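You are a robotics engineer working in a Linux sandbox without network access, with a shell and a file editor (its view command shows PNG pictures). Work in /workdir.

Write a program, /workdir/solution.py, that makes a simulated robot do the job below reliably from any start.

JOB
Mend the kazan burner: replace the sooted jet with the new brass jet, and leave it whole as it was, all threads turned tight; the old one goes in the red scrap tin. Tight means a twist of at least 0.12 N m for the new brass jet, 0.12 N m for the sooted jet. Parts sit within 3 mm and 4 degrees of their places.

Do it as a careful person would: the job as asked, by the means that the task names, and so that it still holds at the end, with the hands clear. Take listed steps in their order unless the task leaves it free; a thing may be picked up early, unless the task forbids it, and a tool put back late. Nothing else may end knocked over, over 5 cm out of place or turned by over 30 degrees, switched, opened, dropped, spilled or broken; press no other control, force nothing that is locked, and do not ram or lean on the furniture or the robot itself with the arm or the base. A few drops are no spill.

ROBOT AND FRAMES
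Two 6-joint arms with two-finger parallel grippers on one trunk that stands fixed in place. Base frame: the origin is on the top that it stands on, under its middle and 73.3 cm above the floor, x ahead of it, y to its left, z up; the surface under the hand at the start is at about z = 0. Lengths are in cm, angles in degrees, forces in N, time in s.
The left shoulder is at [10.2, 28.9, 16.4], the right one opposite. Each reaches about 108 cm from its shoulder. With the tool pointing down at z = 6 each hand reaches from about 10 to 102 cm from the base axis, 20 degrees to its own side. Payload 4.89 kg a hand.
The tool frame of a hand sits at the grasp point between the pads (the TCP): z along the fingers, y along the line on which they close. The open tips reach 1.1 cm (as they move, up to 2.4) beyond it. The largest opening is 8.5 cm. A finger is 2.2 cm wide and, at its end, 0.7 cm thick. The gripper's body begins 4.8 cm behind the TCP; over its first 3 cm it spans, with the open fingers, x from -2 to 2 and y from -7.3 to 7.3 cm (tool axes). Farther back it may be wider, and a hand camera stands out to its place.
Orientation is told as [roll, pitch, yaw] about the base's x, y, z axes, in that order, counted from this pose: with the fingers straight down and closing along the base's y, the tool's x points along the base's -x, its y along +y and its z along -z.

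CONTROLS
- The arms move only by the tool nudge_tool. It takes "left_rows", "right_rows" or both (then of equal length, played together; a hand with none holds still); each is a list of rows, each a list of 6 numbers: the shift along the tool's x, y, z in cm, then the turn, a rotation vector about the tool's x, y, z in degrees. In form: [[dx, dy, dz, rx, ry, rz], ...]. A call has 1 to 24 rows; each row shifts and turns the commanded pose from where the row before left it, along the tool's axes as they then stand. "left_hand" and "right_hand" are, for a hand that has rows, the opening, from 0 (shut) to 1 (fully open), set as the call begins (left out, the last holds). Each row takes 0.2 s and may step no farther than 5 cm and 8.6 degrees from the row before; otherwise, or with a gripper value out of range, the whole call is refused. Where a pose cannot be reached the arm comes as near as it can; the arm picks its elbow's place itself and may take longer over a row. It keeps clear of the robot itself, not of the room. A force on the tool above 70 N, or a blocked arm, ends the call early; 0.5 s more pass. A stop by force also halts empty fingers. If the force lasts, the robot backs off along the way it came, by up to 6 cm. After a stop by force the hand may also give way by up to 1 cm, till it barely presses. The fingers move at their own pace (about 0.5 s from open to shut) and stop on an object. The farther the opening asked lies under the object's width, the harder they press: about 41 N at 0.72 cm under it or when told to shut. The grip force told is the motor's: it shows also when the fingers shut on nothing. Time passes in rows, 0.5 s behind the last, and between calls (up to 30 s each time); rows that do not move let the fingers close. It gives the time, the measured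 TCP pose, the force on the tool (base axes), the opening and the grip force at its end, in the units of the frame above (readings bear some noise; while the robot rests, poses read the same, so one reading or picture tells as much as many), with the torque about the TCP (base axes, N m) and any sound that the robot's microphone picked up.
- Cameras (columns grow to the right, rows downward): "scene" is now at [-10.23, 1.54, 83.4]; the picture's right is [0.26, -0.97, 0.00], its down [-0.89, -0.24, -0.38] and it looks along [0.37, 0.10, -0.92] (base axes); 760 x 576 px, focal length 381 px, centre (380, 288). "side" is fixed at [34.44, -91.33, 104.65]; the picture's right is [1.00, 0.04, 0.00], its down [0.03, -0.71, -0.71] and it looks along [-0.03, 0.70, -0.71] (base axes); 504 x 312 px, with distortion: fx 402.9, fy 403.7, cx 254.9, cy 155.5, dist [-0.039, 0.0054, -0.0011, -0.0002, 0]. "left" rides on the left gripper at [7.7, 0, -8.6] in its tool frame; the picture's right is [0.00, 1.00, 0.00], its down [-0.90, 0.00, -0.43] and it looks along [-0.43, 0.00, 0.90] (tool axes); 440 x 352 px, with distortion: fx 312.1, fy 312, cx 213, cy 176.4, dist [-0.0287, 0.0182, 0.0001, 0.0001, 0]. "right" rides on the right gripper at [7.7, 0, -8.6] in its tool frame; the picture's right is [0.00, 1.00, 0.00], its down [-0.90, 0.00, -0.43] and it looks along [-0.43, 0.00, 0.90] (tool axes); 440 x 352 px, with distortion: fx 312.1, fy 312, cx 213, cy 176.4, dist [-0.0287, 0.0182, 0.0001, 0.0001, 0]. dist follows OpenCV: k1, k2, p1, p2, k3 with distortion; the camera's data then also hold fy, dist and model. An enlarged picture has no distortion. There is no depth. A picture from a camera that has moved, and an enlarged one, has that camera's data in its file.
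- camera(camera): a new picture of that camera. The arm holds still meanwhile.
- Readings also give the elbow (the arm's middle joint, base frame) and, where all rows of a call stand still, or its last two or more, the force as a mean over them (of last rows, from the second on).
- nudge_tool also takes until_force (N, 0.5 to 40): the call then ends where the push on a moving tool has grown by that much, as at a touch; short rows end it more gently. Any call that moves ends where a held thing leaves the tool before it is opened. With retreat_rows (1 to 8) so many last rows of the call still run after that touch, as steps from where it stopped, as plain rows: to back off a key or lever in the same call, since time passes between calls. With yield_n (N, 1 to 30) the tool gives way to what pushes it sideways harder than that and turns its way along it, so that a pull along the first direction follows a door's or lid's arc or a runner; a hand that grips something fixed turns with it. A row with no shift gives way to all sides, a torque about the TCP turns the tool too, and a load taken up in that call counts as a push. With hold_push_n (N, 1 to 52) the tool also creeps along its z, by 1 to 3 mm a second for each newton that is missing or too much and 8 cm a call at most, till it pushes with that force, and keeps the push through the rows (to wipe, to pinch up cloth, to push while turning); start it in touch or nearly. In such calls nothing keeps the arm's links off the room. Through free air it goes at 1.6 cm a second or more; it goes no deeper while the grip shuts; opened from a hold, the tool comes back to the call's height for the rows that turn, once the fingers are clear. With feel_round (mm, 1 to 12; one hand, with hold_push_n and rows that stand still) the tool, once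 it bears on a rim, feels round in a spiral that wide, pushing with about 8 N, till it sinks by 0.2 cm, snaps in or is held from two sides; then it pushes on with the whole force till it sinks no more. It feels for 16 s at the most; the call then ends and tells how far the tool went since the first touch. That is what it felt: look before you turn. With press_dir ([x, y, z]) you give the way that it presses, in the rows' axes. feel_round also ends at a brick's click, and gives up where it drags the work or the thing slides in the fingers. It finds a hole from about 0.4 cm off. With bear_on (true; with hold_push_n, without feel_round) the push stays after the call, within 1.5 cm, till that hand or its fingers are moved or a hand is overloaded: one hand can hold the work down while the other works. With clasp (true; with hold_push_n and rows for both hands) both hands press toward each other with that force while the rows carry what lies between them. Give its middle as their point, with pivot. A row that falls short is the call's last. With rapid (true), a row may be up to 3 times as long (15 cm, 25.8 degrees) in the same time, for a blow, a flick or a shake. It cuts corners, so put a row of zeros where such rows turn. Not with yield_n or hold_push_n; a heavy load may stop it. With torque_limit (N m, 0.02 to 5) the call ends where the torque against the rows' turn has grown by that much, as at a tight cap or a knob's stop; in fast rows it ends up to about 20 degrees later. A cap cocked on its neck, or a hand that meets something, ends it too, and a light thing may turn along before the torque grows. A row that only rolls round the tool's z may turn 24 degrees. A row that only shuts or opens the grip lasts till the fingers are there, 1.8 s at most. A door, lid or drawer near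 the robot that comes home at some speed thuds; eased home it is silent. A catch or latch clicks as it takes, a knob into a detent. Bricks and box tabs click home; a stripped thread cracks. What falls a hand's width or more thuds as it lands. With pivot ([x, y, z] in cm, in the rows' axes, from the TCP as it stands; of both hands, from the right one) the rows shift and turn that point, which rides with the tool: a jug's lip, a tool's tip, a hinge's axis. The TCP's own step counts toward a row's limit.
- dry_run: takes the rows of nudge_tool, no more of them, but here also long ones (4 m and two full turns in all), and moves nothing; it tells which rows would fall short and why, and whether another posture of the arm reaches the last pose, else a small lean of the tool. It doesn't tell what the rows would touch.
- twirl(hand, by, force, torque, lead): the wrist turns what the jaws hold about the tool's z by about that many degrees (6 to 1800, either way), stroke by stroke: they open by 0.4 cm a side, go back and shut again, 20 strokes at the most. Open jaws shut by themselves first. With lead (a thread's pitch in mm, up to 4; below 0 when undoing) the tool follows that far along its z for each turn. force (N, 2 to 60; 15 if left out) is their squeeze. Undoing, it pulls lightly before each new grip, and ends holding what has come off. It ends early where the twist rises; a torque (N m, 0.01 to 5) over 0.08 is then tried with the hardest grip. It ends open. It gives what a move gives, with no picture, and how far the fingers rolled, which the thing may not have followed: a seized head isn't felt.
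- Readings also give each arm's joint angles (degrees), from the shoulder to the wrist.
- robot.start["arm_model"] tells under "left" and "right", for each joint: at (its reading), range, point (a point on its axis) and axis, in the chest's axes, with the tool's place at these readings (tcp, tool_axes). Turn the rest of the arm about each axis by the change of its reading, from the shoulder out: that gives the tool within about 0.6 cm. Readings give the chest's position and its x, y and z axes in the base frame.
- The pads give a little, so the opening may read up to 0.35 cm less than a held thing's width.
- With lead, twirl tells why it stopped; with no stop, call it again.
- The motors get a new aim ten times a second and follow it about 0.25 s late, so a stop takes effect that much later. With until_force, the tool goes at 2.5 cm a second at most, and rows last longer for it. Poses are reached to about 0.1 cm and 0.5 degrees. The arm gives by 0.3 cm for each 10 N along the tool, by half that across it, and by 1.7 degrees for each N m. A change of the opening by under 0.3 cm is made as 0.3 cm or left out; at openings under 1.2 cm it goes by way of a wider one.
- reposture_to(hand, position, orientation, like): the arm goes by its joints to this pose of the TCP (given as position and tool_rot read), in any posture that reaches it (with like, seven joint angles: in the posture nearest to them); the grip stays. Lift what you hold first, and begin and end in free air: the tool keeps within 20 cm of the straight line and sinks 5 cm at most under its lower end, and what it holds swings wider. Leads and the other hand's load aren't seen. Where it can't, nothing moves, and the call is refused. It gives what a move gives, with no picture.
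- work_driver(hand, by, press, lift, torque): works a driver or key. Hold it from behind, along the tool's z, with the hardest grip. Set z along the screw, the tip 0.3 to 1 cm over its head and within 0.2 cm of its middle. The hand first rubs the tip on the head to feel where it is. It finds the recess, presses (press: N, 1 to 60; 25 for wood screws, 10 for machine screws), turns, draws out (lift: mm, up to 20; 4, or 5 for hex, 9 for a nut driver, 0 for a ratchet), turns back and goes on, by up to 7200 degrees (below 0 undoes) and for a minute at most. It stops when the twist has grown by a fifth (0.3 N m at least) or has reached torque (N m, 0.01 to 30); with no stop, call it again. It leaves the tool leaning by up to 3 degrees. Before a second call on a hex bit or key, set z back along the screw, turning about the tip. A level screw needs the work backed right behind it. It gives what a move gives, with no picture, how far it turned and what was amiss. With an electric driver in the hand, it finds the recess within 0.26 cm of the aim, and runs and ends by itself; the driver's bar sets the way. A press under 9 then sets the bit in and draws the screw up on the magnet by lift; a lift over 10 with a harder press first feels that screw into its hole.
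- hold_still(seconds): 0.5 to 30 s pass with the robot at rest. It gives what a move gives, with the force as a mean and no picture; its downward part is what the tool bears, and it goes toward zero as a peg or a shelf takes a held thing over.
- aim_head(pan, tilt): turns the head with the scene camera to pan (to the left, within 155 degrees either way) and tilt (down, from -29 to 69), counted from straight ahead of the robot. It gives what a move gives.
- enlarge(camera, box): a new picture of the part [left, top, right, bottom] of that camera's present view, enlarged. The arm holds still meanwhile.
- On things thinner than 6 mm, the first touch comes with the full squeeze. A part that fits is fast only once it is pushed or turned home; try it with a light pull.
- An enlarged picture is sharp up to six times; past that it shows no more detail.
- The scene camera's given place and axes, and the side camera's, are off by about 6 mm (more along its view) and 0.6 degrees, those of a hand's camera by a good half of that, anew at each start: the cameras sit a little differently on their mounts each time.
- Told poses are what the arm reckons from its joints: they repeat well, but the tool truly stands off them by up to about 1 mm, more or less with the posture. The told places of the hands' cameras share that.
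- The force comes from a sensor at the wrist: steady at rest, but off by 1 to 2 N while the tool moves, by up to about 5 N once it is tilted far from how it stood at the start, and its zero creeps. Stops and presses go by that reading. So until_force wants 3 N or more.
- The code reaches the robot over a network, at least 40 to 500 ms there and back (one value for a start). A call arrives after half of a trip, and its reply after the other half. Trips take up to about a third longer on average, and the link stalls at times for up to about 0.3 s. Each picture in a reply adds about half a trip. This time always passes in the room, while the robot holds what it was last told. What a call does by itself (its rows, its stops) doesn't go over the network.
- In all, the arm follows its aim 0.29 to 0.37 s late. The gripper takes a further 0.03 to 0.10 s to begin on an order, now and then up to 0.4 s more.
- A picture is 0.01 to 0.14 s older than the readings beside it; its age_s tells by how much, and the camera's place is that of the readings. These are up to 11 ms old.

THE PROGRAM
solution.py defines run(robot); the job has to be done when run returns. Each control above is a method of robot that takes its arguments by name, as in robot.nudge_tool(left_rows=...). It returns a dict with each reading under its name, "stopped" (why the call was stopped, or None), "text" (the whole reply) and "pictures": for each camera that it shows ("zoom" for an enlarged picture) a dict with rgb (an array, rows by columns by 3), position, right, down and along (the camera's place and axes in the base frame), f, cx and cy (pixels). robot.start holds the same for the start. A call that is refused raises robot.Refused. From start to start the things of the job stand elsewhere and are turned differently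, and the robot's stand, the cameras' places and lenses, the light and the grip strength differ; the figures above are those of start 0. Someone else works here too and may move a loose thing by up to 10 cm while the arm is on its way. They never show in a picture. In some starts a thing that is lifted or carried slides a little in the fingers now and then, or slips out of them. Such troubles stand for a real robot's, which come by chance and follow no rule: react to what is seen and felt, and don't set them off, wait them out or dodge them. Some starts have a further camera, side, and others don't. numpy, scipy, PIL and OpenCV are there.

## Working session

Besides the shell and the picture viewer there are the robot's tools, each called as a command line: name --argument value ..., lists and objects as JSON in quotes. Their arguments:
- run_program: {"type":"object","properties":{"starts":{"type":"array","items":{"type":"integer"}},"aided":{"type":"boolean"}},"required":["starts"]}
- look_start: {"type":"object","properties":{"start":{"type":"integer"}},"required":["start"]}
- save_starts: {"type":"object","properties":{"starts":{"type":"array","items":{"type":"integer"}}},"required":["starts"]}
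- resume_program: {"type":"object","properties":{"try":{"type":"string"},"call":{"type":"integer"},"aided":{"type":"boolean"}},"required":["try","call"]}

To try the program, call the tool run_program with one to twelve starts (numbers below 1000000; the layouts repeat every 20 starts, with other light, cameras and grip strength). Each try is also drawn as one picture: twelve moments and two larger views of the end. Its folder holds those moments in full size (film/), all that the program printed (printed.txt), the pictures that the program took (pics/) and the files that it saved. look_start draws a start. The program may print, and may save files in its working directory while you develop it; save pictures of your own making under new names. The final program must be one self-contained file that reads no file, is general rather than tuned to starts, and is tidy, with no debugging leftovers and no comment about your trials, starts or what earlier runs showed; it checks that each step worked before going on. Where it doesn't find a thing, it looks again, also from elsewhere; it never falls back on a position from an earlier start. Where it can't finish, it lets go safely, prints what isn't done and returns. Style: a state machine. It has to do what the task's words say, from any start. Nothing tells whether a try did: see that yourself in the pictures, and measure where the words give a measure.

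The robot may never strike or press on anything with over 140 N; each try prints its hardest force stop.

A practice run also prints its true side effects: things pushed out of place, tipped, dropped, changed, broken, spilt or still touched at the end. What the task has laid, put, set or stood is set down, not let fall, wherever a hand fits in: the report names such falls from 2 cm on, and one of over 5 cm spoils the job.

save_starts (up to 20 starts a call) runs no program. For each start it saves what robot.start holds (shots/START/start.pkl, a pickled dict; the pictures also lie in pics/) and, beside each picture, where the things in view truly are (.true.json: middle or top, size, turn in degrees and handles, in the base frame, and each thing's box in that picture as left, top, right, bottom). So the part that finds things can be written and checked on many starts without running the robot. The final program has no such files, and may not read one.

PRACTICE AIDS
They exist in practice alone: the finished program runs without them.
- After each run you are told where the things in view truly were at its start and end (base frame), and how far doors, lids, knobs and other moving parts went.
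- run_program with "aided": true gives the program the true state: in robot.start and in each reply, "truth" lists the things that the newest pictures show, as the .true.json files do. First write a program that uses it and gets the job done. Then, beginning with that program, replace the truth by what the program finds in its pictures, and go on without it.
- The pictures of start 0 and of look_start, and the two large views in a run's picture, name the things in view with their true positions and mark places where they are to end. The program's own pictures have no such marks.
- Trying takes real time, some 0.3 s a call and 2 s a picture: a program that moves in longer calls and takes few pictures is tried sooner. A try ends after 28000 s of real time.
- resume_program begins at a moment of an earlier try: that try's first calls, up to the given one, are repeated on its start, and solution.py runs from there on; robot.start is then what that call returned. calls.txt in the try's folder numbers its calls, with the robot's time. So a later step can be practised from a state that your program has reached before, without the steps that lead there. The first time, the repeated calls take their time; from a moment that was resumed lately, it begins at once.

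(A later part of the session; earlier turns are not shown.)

```bash
cd /workdir && cat src/s5_plan.py
```

```text
# ------------------------------------------------------------------------------------ planning

TABLE, IN_TIN, SEAT, LOOSEN, TIGHTEN = 'the table', 'the tin', 'its seat', 'loosen', 'tighten'


class World:
    """Where everything was last seen or put."""

    def __init__(self):
        self.base, self.free, self.poses = None, None, {}

    def body(self, model):
        return Body(model.shape, self.poses[model])

    def bodies(self, *without):
        loose = [self.body(model) for model in self.poses if model not in without]
        return loose + ([Body(BASE, self.base)] if self.base else [])

    def room(self, points, *without):
        """Distance of each point from the table and from all on it."""
        room = np.minimum(points[..., 2], nearest(self.bodies(*without), points))
        return np.minimum(room, self.free.room(points)) if self.free else room

    def oddness(self, model, pose):
        """How far a pose is from bearing on something without sinking into it."""
        skin = pose.world(model.shape.skin)
        return abs(np.minimum(skin[:, 2], nearest(self.bodies(model), skin)).min())

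    def seat(self, model):
        return self.base + model.seat * Z

    def rests(self, model, pose):
        """The poses of rest on the table, in the tin and on the burner that lie very near to a pose."""
        middle, found = pose.world(model.shape.middle), []
        floor = TIN_FLOOR if self.over_tin(model, middle) else 0
        for tilt, height in [*((tilt, floor) for tilt in model.rests), (0, model.seat or 0)]:
            axes = turn(unit(lean_vector(pose.axis)) * (tilt - pose.tilt)) @ pose.R
            rest = model.resting(middle, axes) + height * Z
            if (abs((middle - rest.world(model.shape.middle))[2]) < model.play
                    and np.radians(abs(tilt - pose.tilt)) * model.shape.radius < model.play):
                found.append(rest)
        return found

    def seated(self, model):
        pose = self.poses[model]
        off = pose.world(model.shape.middle) - self.seat(model).world(model.shape.middle)
        twist = wrapped(pose.yaw - self.base.yaw, model.symmetry) if model.symmetry else 0
        return length(off[:2]) < 0.24 and abs(off[2]) < 0.1 and pose.tilt < 1 and abs(twist) < 2.8

    def on_stud(self, jet):
        if jet not in self.poses:
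            return False
        off = self.body(jet).middle - self.seat(jet).world(jet.shape.middle)
        return length(off[:2]) < 0.4 and abs(off[2]) < 1.0 and self.poses[jet].tilt < 15

    def standing(self, model):
        """Whether it stands upright on the table, out of the burner's way."""
        pose = self.poses[model]
        clear = Body(BASE, self.base).distance(self.body(model).skin).min() > 1.5
        return pose.tilt < 5 and abs(pose.p[2]) < 0.35 and clear

    def over_tin(self, model, point):
        return model is not TIN and TIN in self.poses and (np.abs(self.poses[TIN].local(point)) < [4.6, 3.6, 2.6]).all()

    def in_tin(self, model):
        return model in self.poses and self.over_tin(model, self.body(model).middle)

    def lying_on(self, model):
        """The other loose things that are in the way of lifting this one, the highest first."""
        rising = self.body(model).skin[::3, None] + np.arange(0.8, 14, 0.6)[:, None] * Z
        found = [other for other in self.poses if other not in (model, TIN)
                 and (self.body(other).distance(rising) < -0.12).sum() > 5]
        return sorted(found, key=lambda other: -self.body(other).skin[:, 2].max())

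    def near(self, place, gap):
        """The things that can be seen from above and lie within a gap of a place."""
        return [model for model in self.poses if not self.lying_on(model)
                and length((self.body(model).middle - place)[:2]) < gap + model.shape.radius]


Transfer = namedtuple('Transfer', 'grip pick place target')


class Planner:
    """Chooses grips, places and routes that keep the hand, the wrist and the load clear."""
    STANDOFF = 3.5
    MOST_TILT = 72

    def __init__(self, arm, world):
        self.arm, self.world = arm, world
        self.failed, self.blocked = Counter(), []

    def gaps(self, tool, opening, *without):
        """Clearances of the points of hand and wrist at a pose, or None where the arm cannot go."""
        posture = self.arm.posture(tool)
        if posture is None or abs(posture.twist) > self.arm.TWIST_LIMIT:
            return None
        shape = hand_shape(opening)
        return np.concatenate([self.world.room(tool.world(shape.skin), *without) - 0.25 * (shape.grain - 0.45),
                               self.world.room(posture.links, *without) - self.arm.LINK_RADIUS])

    def access(self, model, tool, opening):
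        """The cost of coming down to a pose and away again, infinite where something is in the way."""
        back = tool + -self.STANDOFF * tool.axis
        cost = 0.0
        for pose in (tool, tool + -1.5 * tool.axis, back, back + 4 * Z, back + 9 * Z):
            gaps = self.gaps(pose, opening, model)
            if gaps is None or gaps.min() < 0.03:
                return np.inf
            cost += 25 * np.exp(-gaps / 1.2).mean()
        return cost

    def strain(self, tool):
        """The cost of a posture, before looking at what is round it."""
        tilt = 180 - tool.tilt
        posture = self.arm.posture(tool) if tilt < self.MOST_TILT else None
        if posture is None or abs(posture.twist) > self.arm.TWIST_LIMIT:
            return np.inf
        return 0.04 * tilt + (posture.twist / 110) ** 2

    def picks(self, model, pose, straight=False):
        """The grips that can be taken, as (cost, grip), the best first."""
        found = []
        for grip in model.grips:
            tool = pose @ grip.tool
            cost = np.inf if straight and grip.lean else self.strain(tool)
            if np.isfinite(cost):
                found.append((cost + self.access(model, tool, grip.opening) + 2 * self.failed[grip], grip))
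        return cheapest(found)

    def transfers(self, model, pose, picks, targets, accept=None):
        """Ways to take a thing from a pose to a target, the best first. targets(grip) gives (cost, pose)."""
        options = []
        for cost, grip in picks:
            pick = pose @ grip.tool
            start = self.arm.attitude(pick)
            for extra, target in targets(grip):
                place = target @ grip.tool
                extra += self.strain(place)
                if np.isfinite(extra):
                    extra += 0.02 * length(self.arm.attitude(place) - start)
                    options.append((cost + extra, Transfer(grip, pick, place, target)))
        found = []
        for cost, way in cheapest(options)[:400]:
            if len(found) >= 12 and cost + 1 > cheapest(found)[0][0]:
                break
            cost += self.access(model, way.place, way.grip.opening)
            if np.isfinite(cost) and (accept is None or accept(way)):
                found.append((cost, way))
        return [way for _, way in cheapest(found)]

    def spots(self, model, near, gap=3.0, taken=(), count=14):
        """Free places on the table for a thing, as (cost, place). taken are (place, radius) to keep free."""
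        world, radius = self.world, model.shape.radius
        places = lattice((0, -50, 0), (90, 90, 1), 2).reshape(-1, 3)
        room = np.minimum(world.free.bare(places), length(places - world.base.p) - 12)
        discs = [(world.body(m).middle * [1, 1, 0], m.shape.radius) for m in world.poses if m is not model]
        for place, size in [*discs, *taken, *self.blocked]:
            room = np.minimum(room, length(places - place) - size)
        reach = length((places - self.arm.root)[:, :2])
        cost = (0.12 * length((places - near)[:, :2]) + 7 * np.exp((radius + gap - room) / 3.5)
                + 0.4 * np.maximum(0, np.maximum(36 - reach, reach - 65)))
        cost[(room < radius + gap) | (reach < self.arm.NEAREST + 3)] = np.inf
        found = []
        for value, place in cheapest(zip(cost, places)):
            if len(found) < count and all(length(place - other) > 5 for _, other in found):
                found.append((value, place))
        return found

    def parking(self, model, near):
        """Places for a thing that leave the nearer ones, and the ways there, to the parts still under it."""
        taken, base = [], self.world.base.p
        for part in STACK[:STACK.index(model)] if model in STACK else []:
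            if part in self.world.poses and not self.world.standing(part):
                for _, place in self.spots(part, base, taken=taken, count=1):
                    taken += [(point, part.shape.radius) for point in (place, (place + base) / 2)]
        return self.spots(model, near, taken=taken) or self.spots(model, near, gap=1.0)

    @staticmethod
    def resting_on(model, spots, tilt, pose, lift=0.0):
        """Targets for a grip: the thing at rest with this tilt, at the spots, facing any way."""
        def targets(grip):
            square = 90 - bearing(grip.tool.R[:, 1])
            spins = (square, square + 180) if tilt % 180 else (0,)
            for yaw, spin in itertools.product(pose.yaw + np.arange(0, 360, 30), spins):
                axes = turn(yaw * Z) @ turn(tilt * Y) @ turn(spin * Z)
                if (axes @ grip.tool.axis)[2] < -0.25:
                    rest = model.resting(np.zeros(2), axes) + lift * Z
                    yield from ((cost, rest + place * [1, 1, 0]) for cost, place in spots)
        return targets

    def to_table(self, model, pose, picks):
        """Ways to stand a thing upright on the table, or else to turn it half of the way there."""
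        upright = [pick for pick in picks if pick[1].lean < self.MOST_TILT]
        ways = self.transfers(model, pose, upright[:10], self.resting_on(model, self.parking(model, pose.p), 0, pose))
        if ways or not model.halfway:
            return ways

        @functools.lru_cache(maxsize=None)
        def can_be_raised(x, y, facing):
            laid = model.resting((x, y), turn(facing * Z) @ turn(model.halfway * Y))
            return any(grip.lean < self.MOST_TILT for _, grip in self.picks(model, laid))

        def useful(way):
            x, y, _ = np.round(way.target.world(model.shape.middle))
            return model.halfway not in model.rests or can_be_raised(x, y, round(bearing(way.target.axis)))

        spots = self.spots(model, pose.p, gap=6.0) or self.spots(model, pose.p)
        return self.transfers(model, pose, picks[:30], self.resting_on(model, spots, model.halfway, pose), useful)

    def to_tin(self, model, pose, picks):
        spots = [(0, self.world.poses[TIN].p)]
        tilt = min(model.rests, key=lambda rest: abs(rest - pose.tilt))
        return self.transfers(model, pose, picks[:10], self.resting_on(model, spots, tilt, pose, TIN_FLOOR))

    def to_seat(self, model, pose, picks):
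        """Ways to the thing's seat on the burner, preferring the turn that it had there."""
        seat = self.world.seat(model)
        weight = 0.04 * (model in STACK)
        turns = [wrapped(angle) for angle in range(0, 360, model.symmetry or 5)]
        targets = [(weight * abs(angle), seat.turned(angle * Z, seat.p)) for angle in turns]
        return self.transfers(model, pose, picks[:16], lambda grip: targets)

    def ways(self, model, goal, grip=None):
        """Ways to take a thing to a goal, with any grip or with the one that holds it."""
        pose = self.arm.tool @ grip.tool.inverse() if grip else self.world.poses[model]
        picks = [(0, grip)] if grip else self.picks(model, pose, straight=goal == SEAT)
        return {TABLE: self.to_table, IN_TIN: self.to_tin, SEAT: self.to_seat}[goal](model, pose, picks)

    def lowest(self, tool, points, floor, margin, without):
        """The least height, not under the floor, to which the tool can come down with this margin."""
        height = max(floor, 45.0)
        while height > floor:
            pose = tool + (height - tool.p[2]) * Z
            spare = self.world.room(pose.world(points), *without).min() - margin
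            if spare < 0.1:
                break
            height = max(floor, height - min(spare, 4.0))
        return height

    def route(self, end, opening, load=None, margin=3.0, step=3.5):
        """Poses that go over everything to a place above the end; with a load, as low as they safely can.

        load is the thing held and its grip.
        """
        start = self.arm.tool
        poses = self.arm.blend(start, end, step, self.arm.ROW_TURN * 0.95)
        points, without = hand_shape(opening).skin, ()
        floors = np.array([pose.p[2] for pose in poses])
        if load:
            points, without = np.vstack([points, load[1].tool.local(load[0].shape.skin)]), (load[0],)
            floors[1:-1] = floors.min()
        safe = np.array([self.lowest(pose, points, floor, margin, without) for pose, floor in zip(poses, floors)])
        heights = np.minimum(np.maximum.accumulate(safe), np.maximum.accumulate(safe[::-1])[::-1])
        heights = ndimage.maximum_filter1d(heights, 3)
        path = [pose + (height - pose.p[2]) * Z for pose, height in zip(poses, heights)]
        pause = [None] * int(heights[0] > start.p[2] + 0.5)
        return path[:1] + pause + path[1:] + [None, end + (safe[-1] - end.p[2]) * Z]
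```

```bash
cd /workdir && cat src/s6_eyes.py
```

```text
# ------------------------------------------------------------------------------------- looking

class Scout:
    """Takes the empty hand about and finds things with its camera."""
    SURVEY = [(42, 44, 64), (50, 14, 60), (40, -14, 62), (22, 4, 56)]
    SECOND_SURVEY = [(26, -16, 50), (38, 20, 58), (54, 56, 52)]
    LOW, HIGH = (-2, -48, -1), (76, 76, 19)
    SURE = 0.45

    def __init__(self, arm, world, planner):
        self.arm, self.world, self.planner = arm, world, planner
        self.camera = HandCamera(arm)

    def travel(self, end, opening=8.5):
        """Takes the empty hand over everything to a pose, and tells whether it got there."""
        for _ in range(2):
            stop = self.arm.follow(self.planner.route(end, opening), 4.0, opening)
            stop = stop or self.arm.follow([end, None], 1.5)
            if stop is None:
                return True
            self.arm.rise(6 if stop == BLOCKED else 2)
        return False

    def look(self, point, radius, distance, slants, yaw=None):
        """Enlarged views of a point, one for each slant (back, aside) that the hand can take."""
        views, middle = [], bearing(point - self.arm.root)
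        for back, aside in slants:
            now = self.arm.attitude(self.arm.tool)[2]
            yaws = sorted(middle + np.arange(-120, 151, 30), key=lambda a: abs(a - now) + abs(a - middle) / 3)
            for further, angle in itertools.product((0, 7, 14), yaws if yaw is None else [yaw]):
                tool = self.camera.aimed(point, distance + further, angle, back, aside)
                gaps = self.planner.gaps(tool, 8.5)
                if gaps is not None and gaps.min() > 3 and self.arm.reaches([tool]):
                    if self.travel(tool):
                        views.append(self.camera.shoot(point, radius))
                    break
        return views

    def overview(self, places):
        """Views straight down from these places."""
        views = []
        for place in places:
            self.travel(self.camera.aimed(np.array(place, float), 0, 0, 0, 0))
            views.append(self.camera.shoot())
        return views

    def sightings(self, model, views, low=LOW, high=HIGH, guesses=()):
        """Poses that a thing may have in the pictures, the likeliest first."""
        world, others = self.world, self.world.bodies(model)
        cloud = Cloud(model.colour, views, others, world.free, low, high)
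        poses = [] if model is TIN else cloud.poses(model)
        for tilt in model.rests:
            poses += cloud.poses(model, tilt, model.resting((0, 0), turn(tilt * Y)).p[2], wanted=2)
        if model is not TIN:
            poses += [model.overturned(pose) for pose in poses[:2]]
        found = []
        for pose in [*guesses, *poses]:
            seen = fit(model, pose, views, others, 0.7)
            oddness = np.clip(world.oddness(model, seen.pose) - 0.6 * model.play, 0, 1)
            found.append((0.8 * oddness - seen.agreement - seen.support - 0.08 * (pose in guesses), seen))
        return [seen for _, seen in cheapest(found) if seen.agreement > 0.2]

    def examine(self, model, pose):
        """Looks closely where a thing should be. Stores its pose and tells whether it is there."""
        size = model.shape.radius
        for _ in range(3):
            middle = pose.world(model.shape.middle)
            views = self.look(middle, size + 1.8, max(21, 17 + 1.9 * size), [(16, 20), (16, -20)])
            if len(views) < 2:
                views += self.look(middle, size + 1.8, max(26, 22 + 1.9 * size), [(0, 0), (30, 0)])
            found = self.sightings(model, views, middle - size - 3, middle + size + 3, [pose]) if views else []
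            if not found:
                return False
            pose, agreement, _ = found[0]
            if length(pose.world(model.shape.middle) - middle) < 1.8:
                break
        if agreement < self.SURE:
            return False
        if model.reversible and pose.tilt > 90:
            pose = model.overturned(pose)
        for rest in self.world.rests(model, pose)[:1]:
            pose = fit(model, rest, views, self.world.bodies(model), 0.25, level=True).pose
        self.world.poses[model] = pose
        return True

    def seek(self, model, place=None):
        """Seeks a lost thing round a place, or over the whole table."""
        if place is None:
            found = self.sightings(model, self.overview(self.SURVEY + self.SECOND_SURVEY))
        else:
            views = self.look(place * [1, 1, 0], 30, 52, [(0, 0), (24, 22), (24, -22)])
            low, high = (*(place[:2] - 28), self.LOW[2]), (*(place[:2] + 28), self.HIGH[2])
            found = self.sightings(model, views, low, high) if views else []
        for _ in range(3):
            if found and self.examine(model, found[0].pose):
                return True
            found = [seen for seen in found if length(seen.pose.p - found[0].pose.p) > 4]
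        return False

    def find_ring(self, views):
        """The pose of the support ring on the burner, or None."""
        poses = Cloud('dark', views, [], None, self.LOW, self.HIGH).poses(RING, 0, RING.seat)
        found = [fit(RING, pose.turned(angle * Z, pose.p), views, [], level=True)
                 for pose in poses for angle in (0, 45)]
        return next((seen.pose for _, seen in cheapest((-s.agreement, s) for s in found if s.agreement > 0.3)), None)

    def calibrate(self, ring):
        """Solves the camera's mount and the burner's pose together, from views all round the support ring."""
        world, top = self.world, ring.world(RING.shape.middle)
        world.base, world.poses[RING] = ring + -RING.seat * Z, ring
        middle = bearing(top - self.arm.root) + 20
        views = self.look(top, 11, 31, [(0, 0), (32, 0)], middle)
        views += self.look(top, 11, 42, [(0, 0)], middle + 100) + self.look(top, 11, 31, [(0, 0)], middle - 100)
        views += self.look(top, 11, 31, [(25, 15)], middle - 60)
        seen = fit(RING, ring, views, [], 1.0, level=True, calibrate=True) if len(views) > 2 else None
        if seen is None or seen.agreement < self.SURE:
            world.base, world.poses, self.camera.eye.error = None, {}, np.zeros(6)
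            return False
        foot = seen.pose + -RING.seat * Z
        world.base = max((foot.turned(angle * Z, foot.p) for angle in range(0, 360, 90)),
                         key=lambda base: sum(view.read(view.share['brass'], base.world(PIPE_NUT)) for view in views))
        world.poses = {model: world.seat(model) for model in (OLD_JET, *STACK)}
        return True

    def true_up(self, stud):
        """Shifts all that is seen, so that the stud shows where the fingers have felt it."""
        world = self.world
        shift = (stud - world.base.p) * [1, 1, 0]
        if length(shift) < 0.5:
            self.camera.eye.shift += shift
            world.base += shift
            world.poses = {model: pose + shift for model, pose in world.poses.items()}
```

```bash
cd /workdir && cat src/s7_job.py
```

```text
# ------------------------------------------------------------------------------------- the job

THREAD_PITCH = 1.25
TIGHT = 0.25
PROOF = 0.17


class GiveUp(Exception):
    """The job cannot be carried on."""


class Job:
    """The state machine. Each state is a method that returns the next state, or None at the end."""
    MOST_STEPS, MOST_TRIES = 600, 8

    def __init__(self, robot):
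        self.robot = robot
        self.arm, self.idle_arm, self.world = Arm(robot, 'left'), Arm(robot, 'right'), World()
        self.planner = Planner(self.arm, self.world)
        self.scout = Scout(self.arm, self.world, self.planner)
        self.thing = self.goal = self.way = self.grip = None
        self.doubted, self.fresh, self.last_seen, self.tries = [], set(), {}, Counter()
        self.jet_tight = False

    def run(self):
        state = self.make_room
        try:
            for _ in range(self.MOST_STEPS):
                state = state()
                if state is None:
                    return
            raise GiveUp('too many steps')
        except (GiveUp, self.robot.Refused) as reason:
            self.give_up(reason)

    # ---- helpers

    def count_try(self, what):
        self.tries[self.thing, what] += 1
        if self.tries[self.thing, what] > self.MOST_TRIES:
            raise GiveUp(f'{self.thing.name}: no success with "{what}"')
        return self.tries[self.thing, what]

    def doubt(self, *models):
        self.doubted += [model for model in dict.fromkeys(models) if model not in self.doubted]

    def errand(self):
        """The next thing to handle and what to do with it, or None when all is done."""
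        world = self.world
        if not self.jet_tight:
            if not (world.on_stud(NEW_JET) or world.standing(NEW_JET)):
                return NEW_JET, TABLE
            for part in reversed(STACK):
                if not world.standing(part):
                    return part, TABLE
            if world.on_stud(OLD_JET):
                return OLD_JET, LOOSEN
        if not world.in_tin(OLD_JET):
            return OLD_JET, IN_TIN
        if not self.jet_tight:
            return NEW_JET, TIGHTEN if world.on_stud(NEW_JET) else SEAT
        for level, part in enumerate(STACK):
            if not world.seated(part):
                for upper in reversed(STACK[level + 1:]):
                    if not world.standing(upper):
                        return upper, TABLE
                return part, SEAT if world.poses[part].tilt < 15 else TABLE
        return None

    def take_hold(self, grip, pick):
        """Comes down onto a thing, feeling for it, and tells whether the fingers got round it."""
        self.fresh.clear()
        back = pick + -self.planner.STANDOFF * pick.axis
        if not self.scout.travel(back + 2 * Z, grip.opening):
            return False
        stop = self.arm.follow([back], 0.5, until_force=6) or self.arm.follow([pick], 0.5, until_force=4)
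        if stop is None or (stop == TOUCHED and length(self.arm.tool.p - pick.p) < 0.35):
            return True
        self.arm.follow([back, back + 3 * Z], 1.0)
        return False

    def let_go(self, opening):
        self.grip = None
        self.arm.set_fingers(opening)
        self.arm.follow([self.arm.tool + -self.planner.STANDOFF * self.arm.tool.axis], 1.0)

    def hold_on_stud(self, rise):
        """Brings the open fingers round the jet on the stud, in line with its thread."""
        upright = self.world.seat(self.thing) + rise * Z
        for _, grip in self.planner.picks(self.thing, upright, straight=True)[:1]:
            if self.take_hold(grip, upright @ grip.tool):
                return grip
        self.doubt(self.thing)
        return None

    def holding(self):
        return abs(self.arm.opening - self.grip.width) < 0.6

    # ---- states that find things

    def make_room(self):
        """Lifts both hands and swings the idle arm out of the way."""
        idle = self.idle_arm
        raised = idle.tool + max(0, 46 - idle.tool.p[2]) * Z
        aside = Pose(idle.root * [1, 1, 0] + 36 * heading(-100) + 46 * Z, turn(-100 * Z) @ DOWN)
        idle.follow(idle.blend(raised, aside, 4.5, 7.5), 4.9)
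        self.arm.rise(0, 40, 8.5)
        return self.survey

    def survey(self):
        """Finds the burner from above, then the tin and the new jet, and maps the free table."""
        scout, world, views = self.scout, self.world, []
        for places in (scout.SURVEY, scout.SECOND_SURVEY):
            views += scout.overview(places)
            ring = scout.find_ring(views)
            if ring and scout.calibrate(ring):
                break
        else:
            raise GiveUp('the burner was not found')
        for model in (TIN, NEW_JET):
            self.last_seen[model] = world.base.p
            for seen in scout.sightings(model, views)[:1]:
                world.poses[model] = seen.pose
            world.free = FreeSpace(views, world.bodies())
        self.doubt(TIN, NEW_JET)
        return self.choose

    def locate(self):
        """Looks at the thing where it was last known to be."""
        thing = self.thing
        if thing in self.world.poses:
            if self.scout.examine(thing, self.world.poses[thing]):
                return self.found
            self.last_seen[thing] = self.world.poses.pop(thing).p
        return self.search

    def search(self):
        """Seeks a lost thing round where it was, and then over the whole table."""
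        nearby = self.count_try('search') % 2
        return self.found if self.scout.seek(self.thing, self.last_seen[self.thing] if nearby else None) else self.search

    def found(self):
        self.fresh.add(self.thing)
        self.doubted.remove(self.thing)
        self.tries[self.thing, 'search'] = 0
        return self.choose

    # ---- states that decide

    def choose(self):
        """Looks at whatever is in doubt, and then takes up the next errand."""
        if self.doubted:
            self.thing = self.doubted[0]
            return self.locate
        errand = self.errand()
        if errand is None:
            self.doubt(*[model for model in (RING, CAP, TIN, OLD_JET) if model not in self.fresh])
            return self.choose if self.doubted else self.finish
        self.thing, self.goal = errand
        for upper in self.world.lying_on(self.thing)[:1]:
            self.thing, self.goal = upper, TABLE
        needed = [TIN, self.thing] if self.thing is OLD_JET else [self.thing]
        self.doubt(*[model for model in needed if model not in self.fresh])
        if self.doubted:
            return self.choose
        self.count_try(self.goal)
        return {LOOSEN: self.loosen, TIGHTEN: self.tighten}.get(self.goal, self.plan)

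    def plan(self):
        """Picks a place for the errand, and a grip unless the thing is held already."""
        for way in self.planner.ways(self.thing, self.goal, self.grip)[:12]:
            if self.arm.reaches([way.pick + 12 * Z, way.pick, way.place + 12 * Z, way.place]):
                self.way = way
                return self.carry if self.grip else self.grasp
        if self.goal != TABLE:
            self.goal = TABLE
            return self.plan
        raise GiveUp(f'no way to move the {self.thing.name}')

    # ---- states that move things

    def grasp(self):
        grip = self.way.grip
        if self.take_hold(grip, self.way.pick):
            if abs(self.arm.set_fingers(0) - grip.width) < 0.35:
                self.grip = grip
                rise = (self.arm.tool.p - self.way.pick.p)[2]
                self.way = self.way._replace(place=self.way.place + rise * Z)
                return self.carry
            self.let_go(grip.opening)
        self.planner.failed[grip] += 1
        self.doubt(self.thing)
        return self.choose

    def carry(self):
        """Takes the thing, low and over nothing, to just above its place."""
        route = self.planner.route(self.way.place, self.grip.width, (self.thing, self.grip), 1.3, 1.7)
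        stop = self.arm.follow(route, 1.8) or self.arm.settle(route[-1])
        if stop == LOST or not self.holding():
            return self.dropped
        return self.divert if stop else self.set_down

    def set_down(self):
        """Lowers the thing until its place bears it."""
        way = self.way
        stop = self.arm.follow([way.place + -0.8 * Z], 0.35, until_force=8 if self.thing in STACK else 4)
        if stop == LOST or not self.holding():
            return self.dropped
        early = self.arm.tool.p[2] - way.place.p[2]
        if self.goal == SEAT and self.thing is NEW_JET:
            return self.start_thread
        if early > 1.0 and self.count_try('place') % 2:
            return self.divert
        self.let_go(way.grip.opening)
        self.world.poses[self.thing] = way.target
        if self.goal != TABLE or stop != TOUCHED or abs(early) > 0.3:
            self.doubt(self.thing)
        return self.choose

    def divert(self):
        """Something is in the way of the held thing: it goes elsewhere on the table for now."""
        self.count_try('divert')
        place = self.way.target.p * [1, 1, 0]
        self.planner.blocked.append((place, 3.0))
        self.doubt(self.thing, *self.world.near(place, 15))
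        self.arm.rise(2)
        self.goal = TABLE
        return self.plan

    def dropped(self):
        """The thing has left the fingers: it, and whatever it may have hit, must be found anew."""
        place, opening = (self.arm.tool @ self.grip.tool.inverse()).p, self.grip.opening
        self.grip = None
        self.arm.rise(10, opening=opening)
        self.world.poses.pop(self.thing)
        self.last_seen[self.thing] = place
        self.tries[self.thing, self.goal] -= 1
        self.count_try('hold')
        self.doubt(self.thing, *self.world.near(place, 14))
        return self.choose

    # ---- states that turn the jets

    def loosen(self):
        """Unscrews the old jet and keeps hold of it."""
        grip = self.hold_on_stud(0)
        if grip is None:
            return self.choose
        for attempt in range(3):
            off = 'come off' in self.arm.twirl(by=-1800, lead=-THREAD_PITCH, force=30, torque=0.6)
            if attempt == 0:
                self.scout.true_up(self.arm.tool.p)
            if off:
                self.arm.set_fingers(0)
                self.grip, self.goal = grip, IN_TIN
                return self.plan if self.holding() else self.dropped
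        self.let_go(grip.opening)
        self.doubt(OLD_JET)
        return self.choose

    def start_thread(self):
        """Turns the new jet under a light push until it has taken the thread."""
        self.arm.play([[0.0, 0.0, 0.0, 0.0, 0.0, 12.0]] * 5, hold_push_n=5, torque_limit=0.3)
        self.arm.twirl(by=500, lead=THREAD_PITCH, force=20, torque=TIGHT)
        self.let_go(self.way.grip.opening)
        self.world.poses[NEW_JET] = self.way.target + 0.2 * Z
        self.doubt(NEW_JET)
        return self.choose

    def tighten(self):
        """Screws the new jet home, and proves it by a twist with a hard grip."""
        grip = self.hold_on_stud(0.3)
        if grip is None:
            return self.choose
        if 'rose' in self.arm.twirl(by=1500, lead=THREAD_PITCH, force=20, torque=TIGHT):
            self.arm.set_fingers(0)
            self.jet_tight = self.arm.play([[0.0, 0.0, 0.0, 0.0, 0.0, 0.4]] * 15, torque_limit=PROOF) == TWISTED
        self.let_go(grip.opening)
        self.world.poses[NEW_JET] = self.world.seat(NEW_JET)
        self.doubt(NEW_JET)
        return self.choose

    # ---- last states

    def finish(self):
        self.arm.rise(0, 38)
        print('The burner is whole again with the new jet tight, and the old jet is in the tin.')

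    def give_up(self, reason):
        """Sets down what is held, clears the hand and tells what is left undone."""
        world = self.world
        if self.grip:
            self.arm.follow([self.arm.tool + -self.arm.tool.p[2] * Z], 0.5, until_force=8)
            self.let_go(self.grip.opening)
            world.poses.pop(self.thing, None)
        self.arm.rise(0, 38)
        undone = [] if self.jet_tight else ['the new jet is not tight on the burner']
        if not world.in_tin(OLD_JET):
            undone.append('the old jet is not in the tin')
        undone += [f'the {part.name} is not in its place' for part in STACK
                   if world.base and not (part in world.poses and world.seated(part))]
        print(f'Stopped ({reason}). Not done: {"; ".join(undone) or "the last check"}.')


def run(robot):
    Job(robot).run()
```

```bash
cd /workdir && cat dev/hook.py dev/off.py dev/sum.sh dev/sub.py build.sh; ls runs | tail -20; cat runs/025_start6/log.txt | cut -c1-220 | head -150
```

```text
# ---- development hook (not part of the final program)
import pickle, time, traceback
_LOG = open('log.txt', 'w')
_N = [0]
_J = [None]
_TN = {'support ring': 'kazan support ring', 'flame ring': 'brass flame ring', 'scrap tin': 'red scrap tin'}
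_TRUTH = {}
def _log(*a): print(*a, file=_LOG, flush=True)
def _v(v): return '(' + ' '.join('%.2f' % x for x in v) + ')'
def _sp(p): return '%s t%.1f y%.0f' % (_v(p.p), p.tilt, p.yaw)
def _st(p): return '%s l%.1f s%.0f' % (_v(p.p), 180 - p.tilt, _J[0].arm.attitude(p)[2])
def _wrap(cls, name, fn):
    old = getattr(cls, name)
    def new(self, *a, **k): return fn(old, self, *a, **k)
    new.__name__ = name
    setattr(cls, name, new)
def _state(old, job):
    t = time.process_time(); r = old(job)
    _log('%5.0f %-11s %-14s %-9s cpu%.1f' % (job.arm.reading['time_s'], old.__name__, job.thing.name if job.thing else '', job.goal or '', time.process_time() - t),
         ('lean %d pick %s place %s' % (job.way.grip.lean, _st(job.way.pick), _sp(job.way.target)) if old.__name__ == 'plan' and job.way else ''),
         ('w %.2f z %.2f' % (job.arm.opening, job.arm.tool.p[2]) if old.__name__ in ('grasp', 'carry') else ''))
    return r
for _n in STATES if 'STATES' in globals() else [n for n, f in vars(Job).items() if callable(f) and f.__code__.co_argcount == 1 and n not in ('run', 'choose', 'found', 'errand', 'hold_on_stud', 'doubt', 'holding')]:
    _wrap(Job, _n, _state)
def _play(old, arm, rows, *a, **k):
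    r = old(arm, rows, *a, **k)
    if r: _log('        stop', r, _st(arm.tool), 'w', arm.opening, 'F', arm.read('ft_force'), 'Tz', arm.read('torque')[2], arm.reading['stopped'][:60] if r in (BLOCKED, TWISTED) else '')
    if arm.reading.get('sound'): _log('        sound', arm.reading['sound'])
    return r
_wrap(Arm, 'play', _play)
def _follow(old, arm, poses, *a, **k):
    r = old(arm, poses, *a, **k)
    if r == SHORT: _log('        short', _st(arm.tool), 'want', _st([p for p in poses if p is not None][-1]), arm.read('joint angles'))
    return r
_wrap(Arm, 'follow', _follow)
def _twirl(old, arm, **k):
    r = old(arm, **k); _log('        twirl', k, '->', r[:50], arm.reading.get('fingers rolled'), _st(arm.tool), arm.opening); return r
_wrap(Arm, 'twirl', _twirl)
def _reaches(old, arm, poses):
    r = old(arm, poses)
    if not r: _log('        unreachable', _st(poses[-1]))
    return r
_wrap(Arm, 'reaches', _reaches)
def _shoot(old, cam, *a):
    rob = cam.arm.robot; got = []
    class P:
        def enlarge(s, **k): got.append(rob.enlarge(**k)); return got[0]
    cam.arm.robot = P()
    try: v = old(cam, *a)
    finally: cam.arm.robot = rob
    for t in got[0].get('truth', []): _TRUTH[t['name']] = t
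    w = _J[0].world
    v.n = _N[0]; _N[0] += 1
    pickle.dump(dict(got[0]['pictures']['zoom'], tcp=(cam.arm.tool.p, cam.arm.tool.R), w=round(cam.arm.opening, 1), truth=got[0].get('truth'),
                     error=cam.eye.error, shift=cam.eye.shift.copy(), table=cam.eye.table, thing=_J[0].thing and _J[0].thing.name, base=w.base and (w.base.p, w.base.R),
                     poses={m.name: (p.p, p.R) for m, p in w.poses.items()}), open('v%03d.pkl' % v.n, 'wb'))
    return v
_wrap(HandCamera, 'shoot', _shoot)
_FITS = []
def _sightings(old, scout, *a, **k):
    _FITS[:] = old(scout, *a, **k); return list(_FITS)
_wrap(Scout, 'sightings', _sightings)
def _examine(old, scout, model, *a, **k):
    n = _N[0]; _FITS.clear(); r = old(scout, model, *a, **k)
    t = _TRUTH.get(_TN.get(model.name, model.name)); b = _FITS[0] if _FITS else None
    err = _v(scout.world.body(model).middle - t['centre']) if r and t else ''
    rival = next((s for s in _FITS if s.pose.axis @ b.pose.axis < .9), None)
    _log('        seen v%d-%d' % (n, _N[0] - 1), model.name, r, b and '%s ag %.2f su %.2f' % (_sp(b.pose), b.agreement, b.support), 'err', err, t and 'true t%s' % t['tilt'],
         rival and 'rival t%.0f su %.2f' % (rival.pose.tilt, rival.support) or '')
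    return r
_wrap(Scout, 'examine', _examine)
def _cal(old, scout, *a):
    r = old(scout, *a); e = scout.camera.eye.error
    _log('        base', r and _sp(scout.world.base), 'eye', _v(e[:3]), _v(np.degrees(e[3:]))); return r
_wrap(Scout, 'calibrate', _cal)
def run(robot):
    job = _J[0] = Job(robot)
    try: job.run()
    except Exception: _log(traceback.format_exc()); print(traceback.format_exc()[-600:])
    if job.world.free: pickle.dump(vars(job.world.free), open('free.pkl', 'wb'))
import sys,pickle,glob,time
sys.path.insert(0,'/workdir/dev')
for f in sorted(glob.glob('/workdir/src/s*.py')): exec(compile(open(f).read(),f,'exec'))
import rect as RC
def load(f): return pickle.load(open(f,'rb'))
def mkview(f,eye,w=8.5):
    p=load(f) if isinstance(f,str) else f
    if 'dist' in p and p['dist'] is not None and np.any(p['dist']):
        K=np.array([[p['f'],0,p['cx']],[0,p.get('fy',p['f']),p['cy']],[0,0,1]]); p=dict(p,rgb=cv2.undistort(p['rgb'],K,np.array(p['dist'])))
    v=View(p,eye,Body(hand_shape(p.get('w',w)),Pose(*p['tcp']))); v.rgb=p['rgb']; return v
def draw(v,items,g=.6,s=1,others=()):
    im=cv2.resize((255*(v.rgb[...,::-1]/255.)**g).astype('u1'),None,fx=s,fy=s,interpolation=cv2.INTER_CUBIC)
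    for shape,pose in items:
        pts,_,_,c=v.visible_edges(Body(shape,pose),list(others))
        for (a,b),k in zip(v.project(pose.world(pts))[0],c):
            cv2.circle(im,(int(((a+.5)*s-.5)*16),int(((b+.5)*s-.5)*16)),14,(0,255,0) if k else (255,0,255),-1,cv2.LINE_AA,4)
    return im
def grid(ims,cols,mw=1800):
    ims=[i if i.ndim==3 else np.dstack([np.uint8(np.clip(i,0,1)*255)]*3) for i in ims]
    RC.stack([ims[k:k+cols] for k in range(0,len(ims),cols)]); o=cv2.imread('/workdir/tmp/a.png')
    if o.shape[1]>mw: cv2.imwrite('/workdir/tmp/a.png',cv2.resize(o,None,fx=mw/o.shape[1],fy=mw/o.shape[1],interpolation=cv2.INTER_AREA))
def sp(s):
    p=s.pose if hasattr(s,'pose') else s
    return '%s tilt %.1f yaw %.1f'%(np.round(p.p,2),p.tilt,p.yaw)+(' ag %.2f su %.2f'%s[1:3] if hasattr(s,'pose') else '')
def views(run,ns):
    eye=Eye(); out=[]
    for n in ns:
        p=load('/workdir/runs/%s/v%03d.pkl'%(run,n)); eye.table=p['table']; eye.error=p['error']; eye.shift=p.get('shift',np.zeros(3))
        v=mkview(p,eye); v.d=p; out.append(v)
    return out
TN={'support ring': 'kazan support ring', 'flame ring': 'brass flame ring', 'scrap tin': 'red scrap tin'}
MODELS={m.name:m for m in (RING,CAP,FLAME_RING,HEAD,NEW_JET,OLD_JET,TIN)}
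def truth(v,m): return next((t for t in v.d['truth'] or [] if t['name']==TN.get(m.name,m.name)),None)
def world_of(v):
    w=World(); w.base=v.d['base'] and Pose(*v.d['base']); w.poses={MODELS[k]:Pose(*p) for k,p in v.d['poses'].items()}; return w
#!/bin/bash
# short digest of the logs of a run: only what is not routine
for d in /workdir/runs/$1_start*; do echo "== $(basename $d) $(tail -1 $d/log.txt | cut -c1-60)"; grep -n -E "base |lost|blocked|short|False|dropped|divert|search|Traceback|Error|sound|give_up" $d/log.txt | cut -c1-190; done
def sub(f,a,b,n=1):
    f='/workdir/src/'+[x for x in __import__('os').listdir('/workdir/src') if x.startswith('s%d'%f)][0] if isinstance(f,int) else f
    s=open(f).read(); assert s.count(a)>=1,(f,a); assert n==0 or s.count(a)==1,('many',f,a); open(f,'w').write(s.replace(a,b))
def between(f,a,b,new):
    f='/workdir/src/'+[x for x in __import__('os').listdir('/workdir/src') if x.startswith('s%d'%f)][0] if isinstance(f,int) else f
    s=open(f).read(); assert s.count(a)==1,(f,a,s.count(a)); i=s.index(a); j=s.index(b,i+1) if b else len(s); open(f,'w').write(s[:i]+new+s[j:])
#!/bin/bash
# build.sh [dev files...]: the program, with development files appended if any are named
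cd /workdir; cat src/s*.py > solution.py; for f in "$@"; do cat dev/$f.py >> solution.py; done; python3 -m py_compile solution.py
018_start8
019_start1
020_start0
020_start10
020_start4
021_start0
021_start4
022_start4
023_start18
023_start3
023_start9
024_start4
025_start1
025_start2
025_start3
025_start4
025_start5
025_start6
025_start7
025_start9
    9 make_room                            cpu0.0  
        short (51.77 5.67 49.70) l25.3 s0 want (43.18 -14.03 51.04) l25.5 s0 [21.3 43.   0.   1.1 20.4 80.9 19.4]
        short (51.67 5.67 49.90) l25.0 s-0 want (51.77 5.67 51.70) l25.3 s0 [21.4 42.3  0.   2.1 21.1 81.  19.5]
        short (51.54 5.49 49.96) l24.9 s-0 want (43.18 -14.03 51.04) l25.5 s0 [21.5 42.5  0.   1.6 20.9 80.9 19.6]
        short (51.54 5.49 50.04) l24.8 s-0 want (51.54 5.49 51.96) l24.9 s-0 [21.5 42.7  0.   1.1 20.7 80.8 19.6]
        base (32.11 10.04 0.00) t0.0 y-90 eye (0.05 -0.12 0.20) (0.08 0.03 -0.01)
   55 survey                               cpu4.7  
        seen v9-10 scrap tin True (16.14 -13.93 0.08) t3.3 y-16 ag 0.68 su 0.67 err (0.13 -0.02 -0.05) true t0 
   67 locate      scrap tin                cpu0.6  
        seen v11-12 new brass jet True (31.48 -9.60 1.30) t91.2 y135 ag 0.94 su 0.82 err (0.12 -0.02 -0.01) true t90 rival t3 su 0.65
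   77 locate      new brass jet            cpu1.4  
   77 plan        new brass jet  the table cpu1.6 lean 110 pick (31.21 -9.32 2.91) l20.0 s-45 place (59.06 18.94 1.19) t90.0 y135 
   92 grasp       new brass jet  the table cpu0.1  w 2.40 z 2.93
  105 carry       new brass jet  the table cpu0.3  w 2.40 z 4.25
        stop touched (58.80 19.21 2.91) l19.9 s-45 w 2.4 F [0.6 0.9 1.4] Tz 0.07 
  110 set_down    new brass jet  the table cpu0.0  
        seen v13-14 new brass jet True (59.13 18.99 1.19) t90.2 y134 ag 0.92 su 0.67 err (0.18 0.06 -0.01) true t90 rival t124 su 0.64
  121 locate      new brass jet  the table cpu1.4  
  121 plan        new brass jet  the table cpu0.4 lean 45 pick (57.26 20.90 2.66) l45.0 s-46 place (58.00 20.00 0.00) t0.0 y-106 
  133 grasp       new brass jet  the table cpu0.0  w 2.40 z 2.68
  144 carry       new brass jet  the table cpu0.1  w 2.40 z 3.99
        stop touched (58.36 21.42 2.69) l44.9 s74 w 2.4 F [1.  1.7 0.6] Tz 0.0 
  148 set_down    new brass jet  the table cpu0.0  
        seen v15-16 support ring True (32.14 10.04 11.76) t0.2 y-90 ag 0.80 su 0.71 err (0.14 0.03 -0.00) true t0 
  158 locate      support ring   the table cpu1.3  
  158 plan        support ring   the table cpu0.2 lean 0 pick (32.11 3.68 14.66) l0.0 s-0 place (34.00 60.00 0.00) t0.0 y-90 
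  170 grasp       support ring   the table cpu0.0  w 5.36 z 14.79
  183 carry       support ring   the table cpu0.4  w 5.36 z 4.21
        stop blocked (33.97 53.69 3.03) l0.1 s0 w 5.36 F [-0.1  0.6 -5.4] Tz 0.0 stopped in row 6 (left hand): the force on the tool passed i
  188 set_down    support ring   the table cpu0.0  
        seen v17-18 support ring True (33.97 60.02 0.01) t0.0 y-90 ag 0.68 su 0.57 err (0.07 0.02 0.00) true t0 rival t179 su 0.39
  200 locate      support ring   the table cpu1.3  
        seen v19-20 flame cap True (32.10 10.05 11.16) t0.5 y-90 ag 0.89 su 0.87 err (0.11 0.07 -0.05) true t0 
  211 locate      flame cap      the table cpu1.0  
  211 plan        flame cap      the table cpu0.8 lean 0 pick (31.22 6.82 13.54) l0.0 s-15 place (60.00 50.00 0.00) t0.0 y-90 
  224 grasp       flame cap      the table cpu0.1  w 3.72 z 13.53
  236 carry       flame cap      the table cpu0.3  w 3.72 z 3.75
        stop touched (59.10 46.75 2.42) l0.1 s-15 w 3.72 F [ 0.4  0.5 -2.1] Tz 0.01 
  241 set_down    flame cap      the table cpu0.0  
        seen v21-22 flame ring True (32.16 10.03 9.92) t0.1 y-90 ag 0.82 su 0.69 err (0.14 0.03 -0.00) true t0 
  252 locate      flame ring     the table cpu1.0  
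  252 plan        flame ring     the table cpu0.5 lean 0 pick (30.93 5.62 13.42) l0.0 s-15 place (36.00 -16.00 0.00) t0.0 y-90 
  262 grasp       flame ring     the table cpu0.0  w 0.76 z 13.43
  271 carry       flame ring     the table cpu0.2  w 0.76 z 4.74
        stop touched (34.84 -20.47 3.44) l0.2 s-15 w 0.76 F [ 0.1  0.1 -2.3] Tz 0.0 
  276 set_down    flame ring     the table cpu0.0  
        seen v23-24 burner head True (32.23 10.06 3.04) t0.8 y-90 ag 0.90 su 0.75 err (0.14 0.05 0.00) true t0 rival t56 su 0.32
  285 locate      burner head    the table cpu1.7  
  285 plan        burner head    the table cpu0.5 lean 0 pick (32.16 13.63 10.56) l0.0 s-0 place (42.00 36.00 0.00) t0.0 y-90 
  297 grasp       burner head    the table cpu0.0  w 3.88 z 10.68
  307 carry       burner head    the table cpu0.2  w 3.88 z 8.89
        stop touched (41.99 39.62 7.67) l0.2 s-0 w 3.88 F [ 0.4  0.2 -2.1] Tz 0.02 
  311 set_down    burner head    the table cpu0.0  
        seen v25-26 scrap tin True (16.12 -13.98 0.10) t0.9 y-16 ag 0.59 su 0.59 err (0.13 0.02 -0.05) true t0 
  324 locate      scrap tin      loosen    cpu0.7  
        seen v27-28 sooted jet True (32.08 10.01 4.62) t6.4 y-90 ag 0.84 su 0.58 err (0.15 0.05 -0.00) true t0 
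  333 locate      sooted jet     loosen    cpu0.3  
        twirl {'by': -1800, 'lead': -1.25, 'force': 30, 'torque': 0.6} ->  -840.0 (32.03 10.00 7.69) l0.8 s120 3.6
        twirl {'by': -1800, 'lead': -1.25, 'force': 30, 'torque': 0.6} -> it turns too hard, or the strokes slip, at about 0 -499.0 (32.00 10.01 7.83) l0.4 s97 3.6
        twirl {'by': -1800, 'lead': -1.25, 'force': 30, 'torque': 0.6} -> it turns too hard, or the strokes slip, at about 0 -201.0 (32.01 10.02 7.93) l0.2 s-24 3.52
  508 loosen      sooted jet     loosen    cpu0.2  
        seen v29-30 sooted jet True (31.95 9.94 5.07) t6.6 y-90 ag 0.85 su 0.59 err (0.09 0.05 0.06) true t0 
  516 locate      sooted jet     loosen    cpu0.2  
        seen v31-32 scrap tin True (16.05 -14.01 0.06) t0.4 y-16 ag 0.64 su 0.62 err (0.05 -0.02 -0.05) true t0 
  526 locate      scrap tin      loosen    cpu0.6  
        twirl {'by': -1800, 'lead': -1.25, 'force': 30, 'torque': 0.6} -> the twist at the wrist rose to the torque asked fo -259.0 (32.03 9.96 7.51) l0.0 s96 3.6
        twirl {'by': -1800, 'lead': -1.25, 'force': 30, 'torque': 0.6} -> it turns too hard, or the strokes slip, at about 0 -201.0 (32.05 10.00 7.57) l0.2 s-26 3.52
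        twirl {'by': -1800, 'lead': -1.25, 'force': 30, 'torque': 0.6} -> it turns too hard, or the strokes slip, at about 0 -279.0 (32.02 9.98 7.61) l0.2 s97 3.52
  648 loosen      sooted jet     loosen    cpu0.2  
        seen v33-34 sooted jet True (31.86 9.90 5.14) t7.1 y-91 ag 0.77 su 0.54 err (0.04 -0.06 0.13) true t0 
  656 locate      sooted jet     loosen    cpu1.1  
        seen v35-36 scrap tin True (16.05 -13.97 0.07) t1.6 y-16 ag 0.61 su 0.59 err (0.03 0.04 -0.05) true t0 
  667 locate      scrap tin      loosen    cpu0.7  
        twirl {'by': -1800, 'lead': -1.25, 'force': 30, 'torque': 0.6} -> it turns too hard, or the strokes slip, at about 0 -259.0 (32.04 9.93 7.42) l0.2 s95 3.6
        twirl {'by': -1800, 'lead': -1.25, 'force': 30, 'torque': 0.6} -> it turns too hard, or the strokes slip, at about 0 -201.0 (31.98 10.02 7.44) l0.2 s-26 3.52
        twirl {'by': -1800, 'lead': -1.25, 'force': 30, 'torque': 0.6} ->  -870.0 (32.02 10.00 7.66) l0.4 s121 3.52
  830 loosen      sooted jet     loosen    cpu0.3  
        seen v37-38 sooted jet True (31.87 9.87 5.16) t7.4 y-91 ag 0.78 su 0.54 err (0.06 -0.11 0.15) true t0 
  838 locate      sooted jet     loosen    cpu1.3  
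        seen v39-40 scrap tin True (16.07 -14.02 0.11) t1.9 y-16 ag 0.64 su 0.61 err (0.06 -0.01 -0.05) true t0 
  850 locate      scrap tin      loosen    cpu0.7  
        twirl {'by': -1800, 'lead': -1.25, 'force': 30, 'torque': 0.6} -> the twist at the wrist rose to the torque asked fo -260.0 (32.01 10.02 7.43) l0.4 s96 3.6
        twirl {'by': -1800, 'lead': -1.25, 'force': 30, 'torque': 0.6} -> it turns too hard, or the strokes slip, at about 0 -201.0 (32.04 10.01 7.45) l0.2 s-25 3.52
        twirl {'by': -1800, 'lead': -1.25, 'force': 30, 'torque': 0.6} -> it turns too hard, or the strokes slip, at about 0 -150.0 (32.03 10.02 7.55) l0.8 s-24 3.52
  968 loosen      sooted jet     loosen    cpu0.2  
        seen v41-42 sooted jet True (31.94 9.96 4.98) t7.3 y-91 ag 0.87 su 0.60 err (0.12 0.04 -0.04) true t0 
  976 locate      sooted jet     loosen    cpu0.3  
        seen v43-44 scrap tin True (16.03 -13.99 0.08) t0.2 y-16 ag 0.62 su 0.59 err (0.04 0.03 -0.05) true t0 
  987 locate      scrap tin      loosen    cpu0.8  
        twirl {'by': -1800, 'lead': -1.25, 'force': 30, 'torque': 0.6} -> it turns too hard, or the strokes slip, at about 0 -259.0 (32.01 10.02 7.44) l0.3 s96 3.6
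        twirl {'by': -1800, 'lead': -1.25, 'force': 30, 'torque': 0.6} -> it turns too hard, or the strokes slip, at about 0 -201.0 (32.02 9.99 7.47) l0.1 s-26 3.52
        twirl {'by': -1800, 'lead': -1.25, 'force': 30, 'torque': 0.6} ->  -870.0 (32.04 9.99 7.77) l0.4 s121 3.52
 1152 loosen      sooted jet     loosen    cpu0.3  
        seen v45-46 sooted jet True (31.83 9.96 5.14) t7.6 y-91 ag 0.77 su 0.55 err (0.03 -0.01 0.13) true t0 
 1159 locate      sooted jet     loosen    cpu1.1  
        seen v47-48 scrap tin True (16.03 -13.94 0.08) t1.5 y-16 ag 0.61 su 0.60 err (0.02 0.07 -0.05) true t0 
 1171 locate      scrap tin      loosen    cpu0.7  
        twirl {'by': -1800, 'lead': -1.25, 'force': 30, 'torque': 0.6} -> the twist at the wrist rose to the torque asked fo -260.0 (32.02 10.03 7.41) l0.1 s96 3.6
        twirl {'by': -1800, 'lead': -1.25, 'force': 30, 'torque': 0.6} -> it turns too hard, or the strokes slip, at about 0 -201.0 (32.02 10.03 7.42) l0.1 s-26 3.52
        twirl {'by': -1800, 'lead': -1.25, 'force': 30, 'torque': 0.6} -> it turns too hard, or the strokes slip, at about 0 -526.0 (31.91 10.03 7.57) l0.6 s-3 3.48
 1323 loosen      sooted jet     loosen    cpu0.3  
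        seen v49-50 sooted jet True (31.96 9.99 5.00) t7.1 y-91 ag 0.86 su 0.60 err (0.13 0.07 -0.01) true t0 
 1331 locate      sooted jet     loosen    cpu0.3  
        seen v51-52 scrap tin True (16.05 -14.00 0.06) t0.4 y-16 ag 0.63 su 0.60 err (0.05 0.01 -0.05) true t0 
 1340 locate      scrap tin      loosen    cpu0.8  
        twirl {'by': -1800, 'lead': -1.25, 'force': 30, 'torque': 0.6} -> it turns too hard, or the strokes slip, at about 0 -440.0 (32.04 10.04 7.56) l0.2 s95 3.6
        twirl {'by': -1800, 'lead': -1.25, 'force': 30, 'torque': 0.6} -> it turns too hard, or the strokes slip, at about 0 -200.0 (31.98 10.02 7.62) l0.1 s-26 3.52
        twirl {'by': -1800, 'lead': -1.25, 'force': 30, 'torque': 0.6} -> it turns too hard, or the strokes slip, at about 0 -459.0 (31.98 10.05 7.79) l0.1 s96 3.52
 1497 loosen      sooted jet     loosen    cpu0.3  
        seen v53-54 sooted jet True (31.86 9.97 5.17) t7.8 y-91 ag 0.74 su 0.52 err (0.06 0.01 0.15) true t0 
 1505 locate      sooted jet     loosen    cpu0.3  
        seen v55-56 scrap tin True (16.05 -13.91 0.06) t1.2 y-16 ag 0.60 su 0.60 err (0.03 0.10 -0.05) true t0 
 1515 locate      scrap tin      loosen    cpu0.8  
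        twirl {'by': -1800, 'lead': -1.25, 'force': 30, 'torque': 0.6} -> the twist at the wrist rose to the torque asked fo -439.0 (32.02 9.94 7.42) l0.2 s95 3.6
        twirl {'by': -1800, 'lead': -1.25, 'force': 30, 'torque': 0.6} -> it turns too hard, or the strokes slip, at about 0 -201.0 (32.05 9.99 7.44) l0.4 s-26 3.52
        twirl {'by': -1800, 'lead': -1.25, 'force': 30, 'torque': 0.6} ->  -870.0 (32.01 10.01 7.72) l0.2 s121 3.52
 1696 loosen      sooted jet     loosen    cpu0.3  
        seen v57-58 sooted jet True (31.84 9.86 5.13) t7.9 y-91 ag 0.75 su 0.52 err (0.04 -0.11 0.12) true t0 
 1704 locate      sooted jet     loosen    cpu1.4  
        seen v59-60 scrap tin True (16.02 -14.02 0.09) t1.7 y-16 ag 0.62 su 0.60 err (0.00 -0.01 -0.05) true t0 
 1715 locate      scrap tin      loosen    cpu0.8  
```

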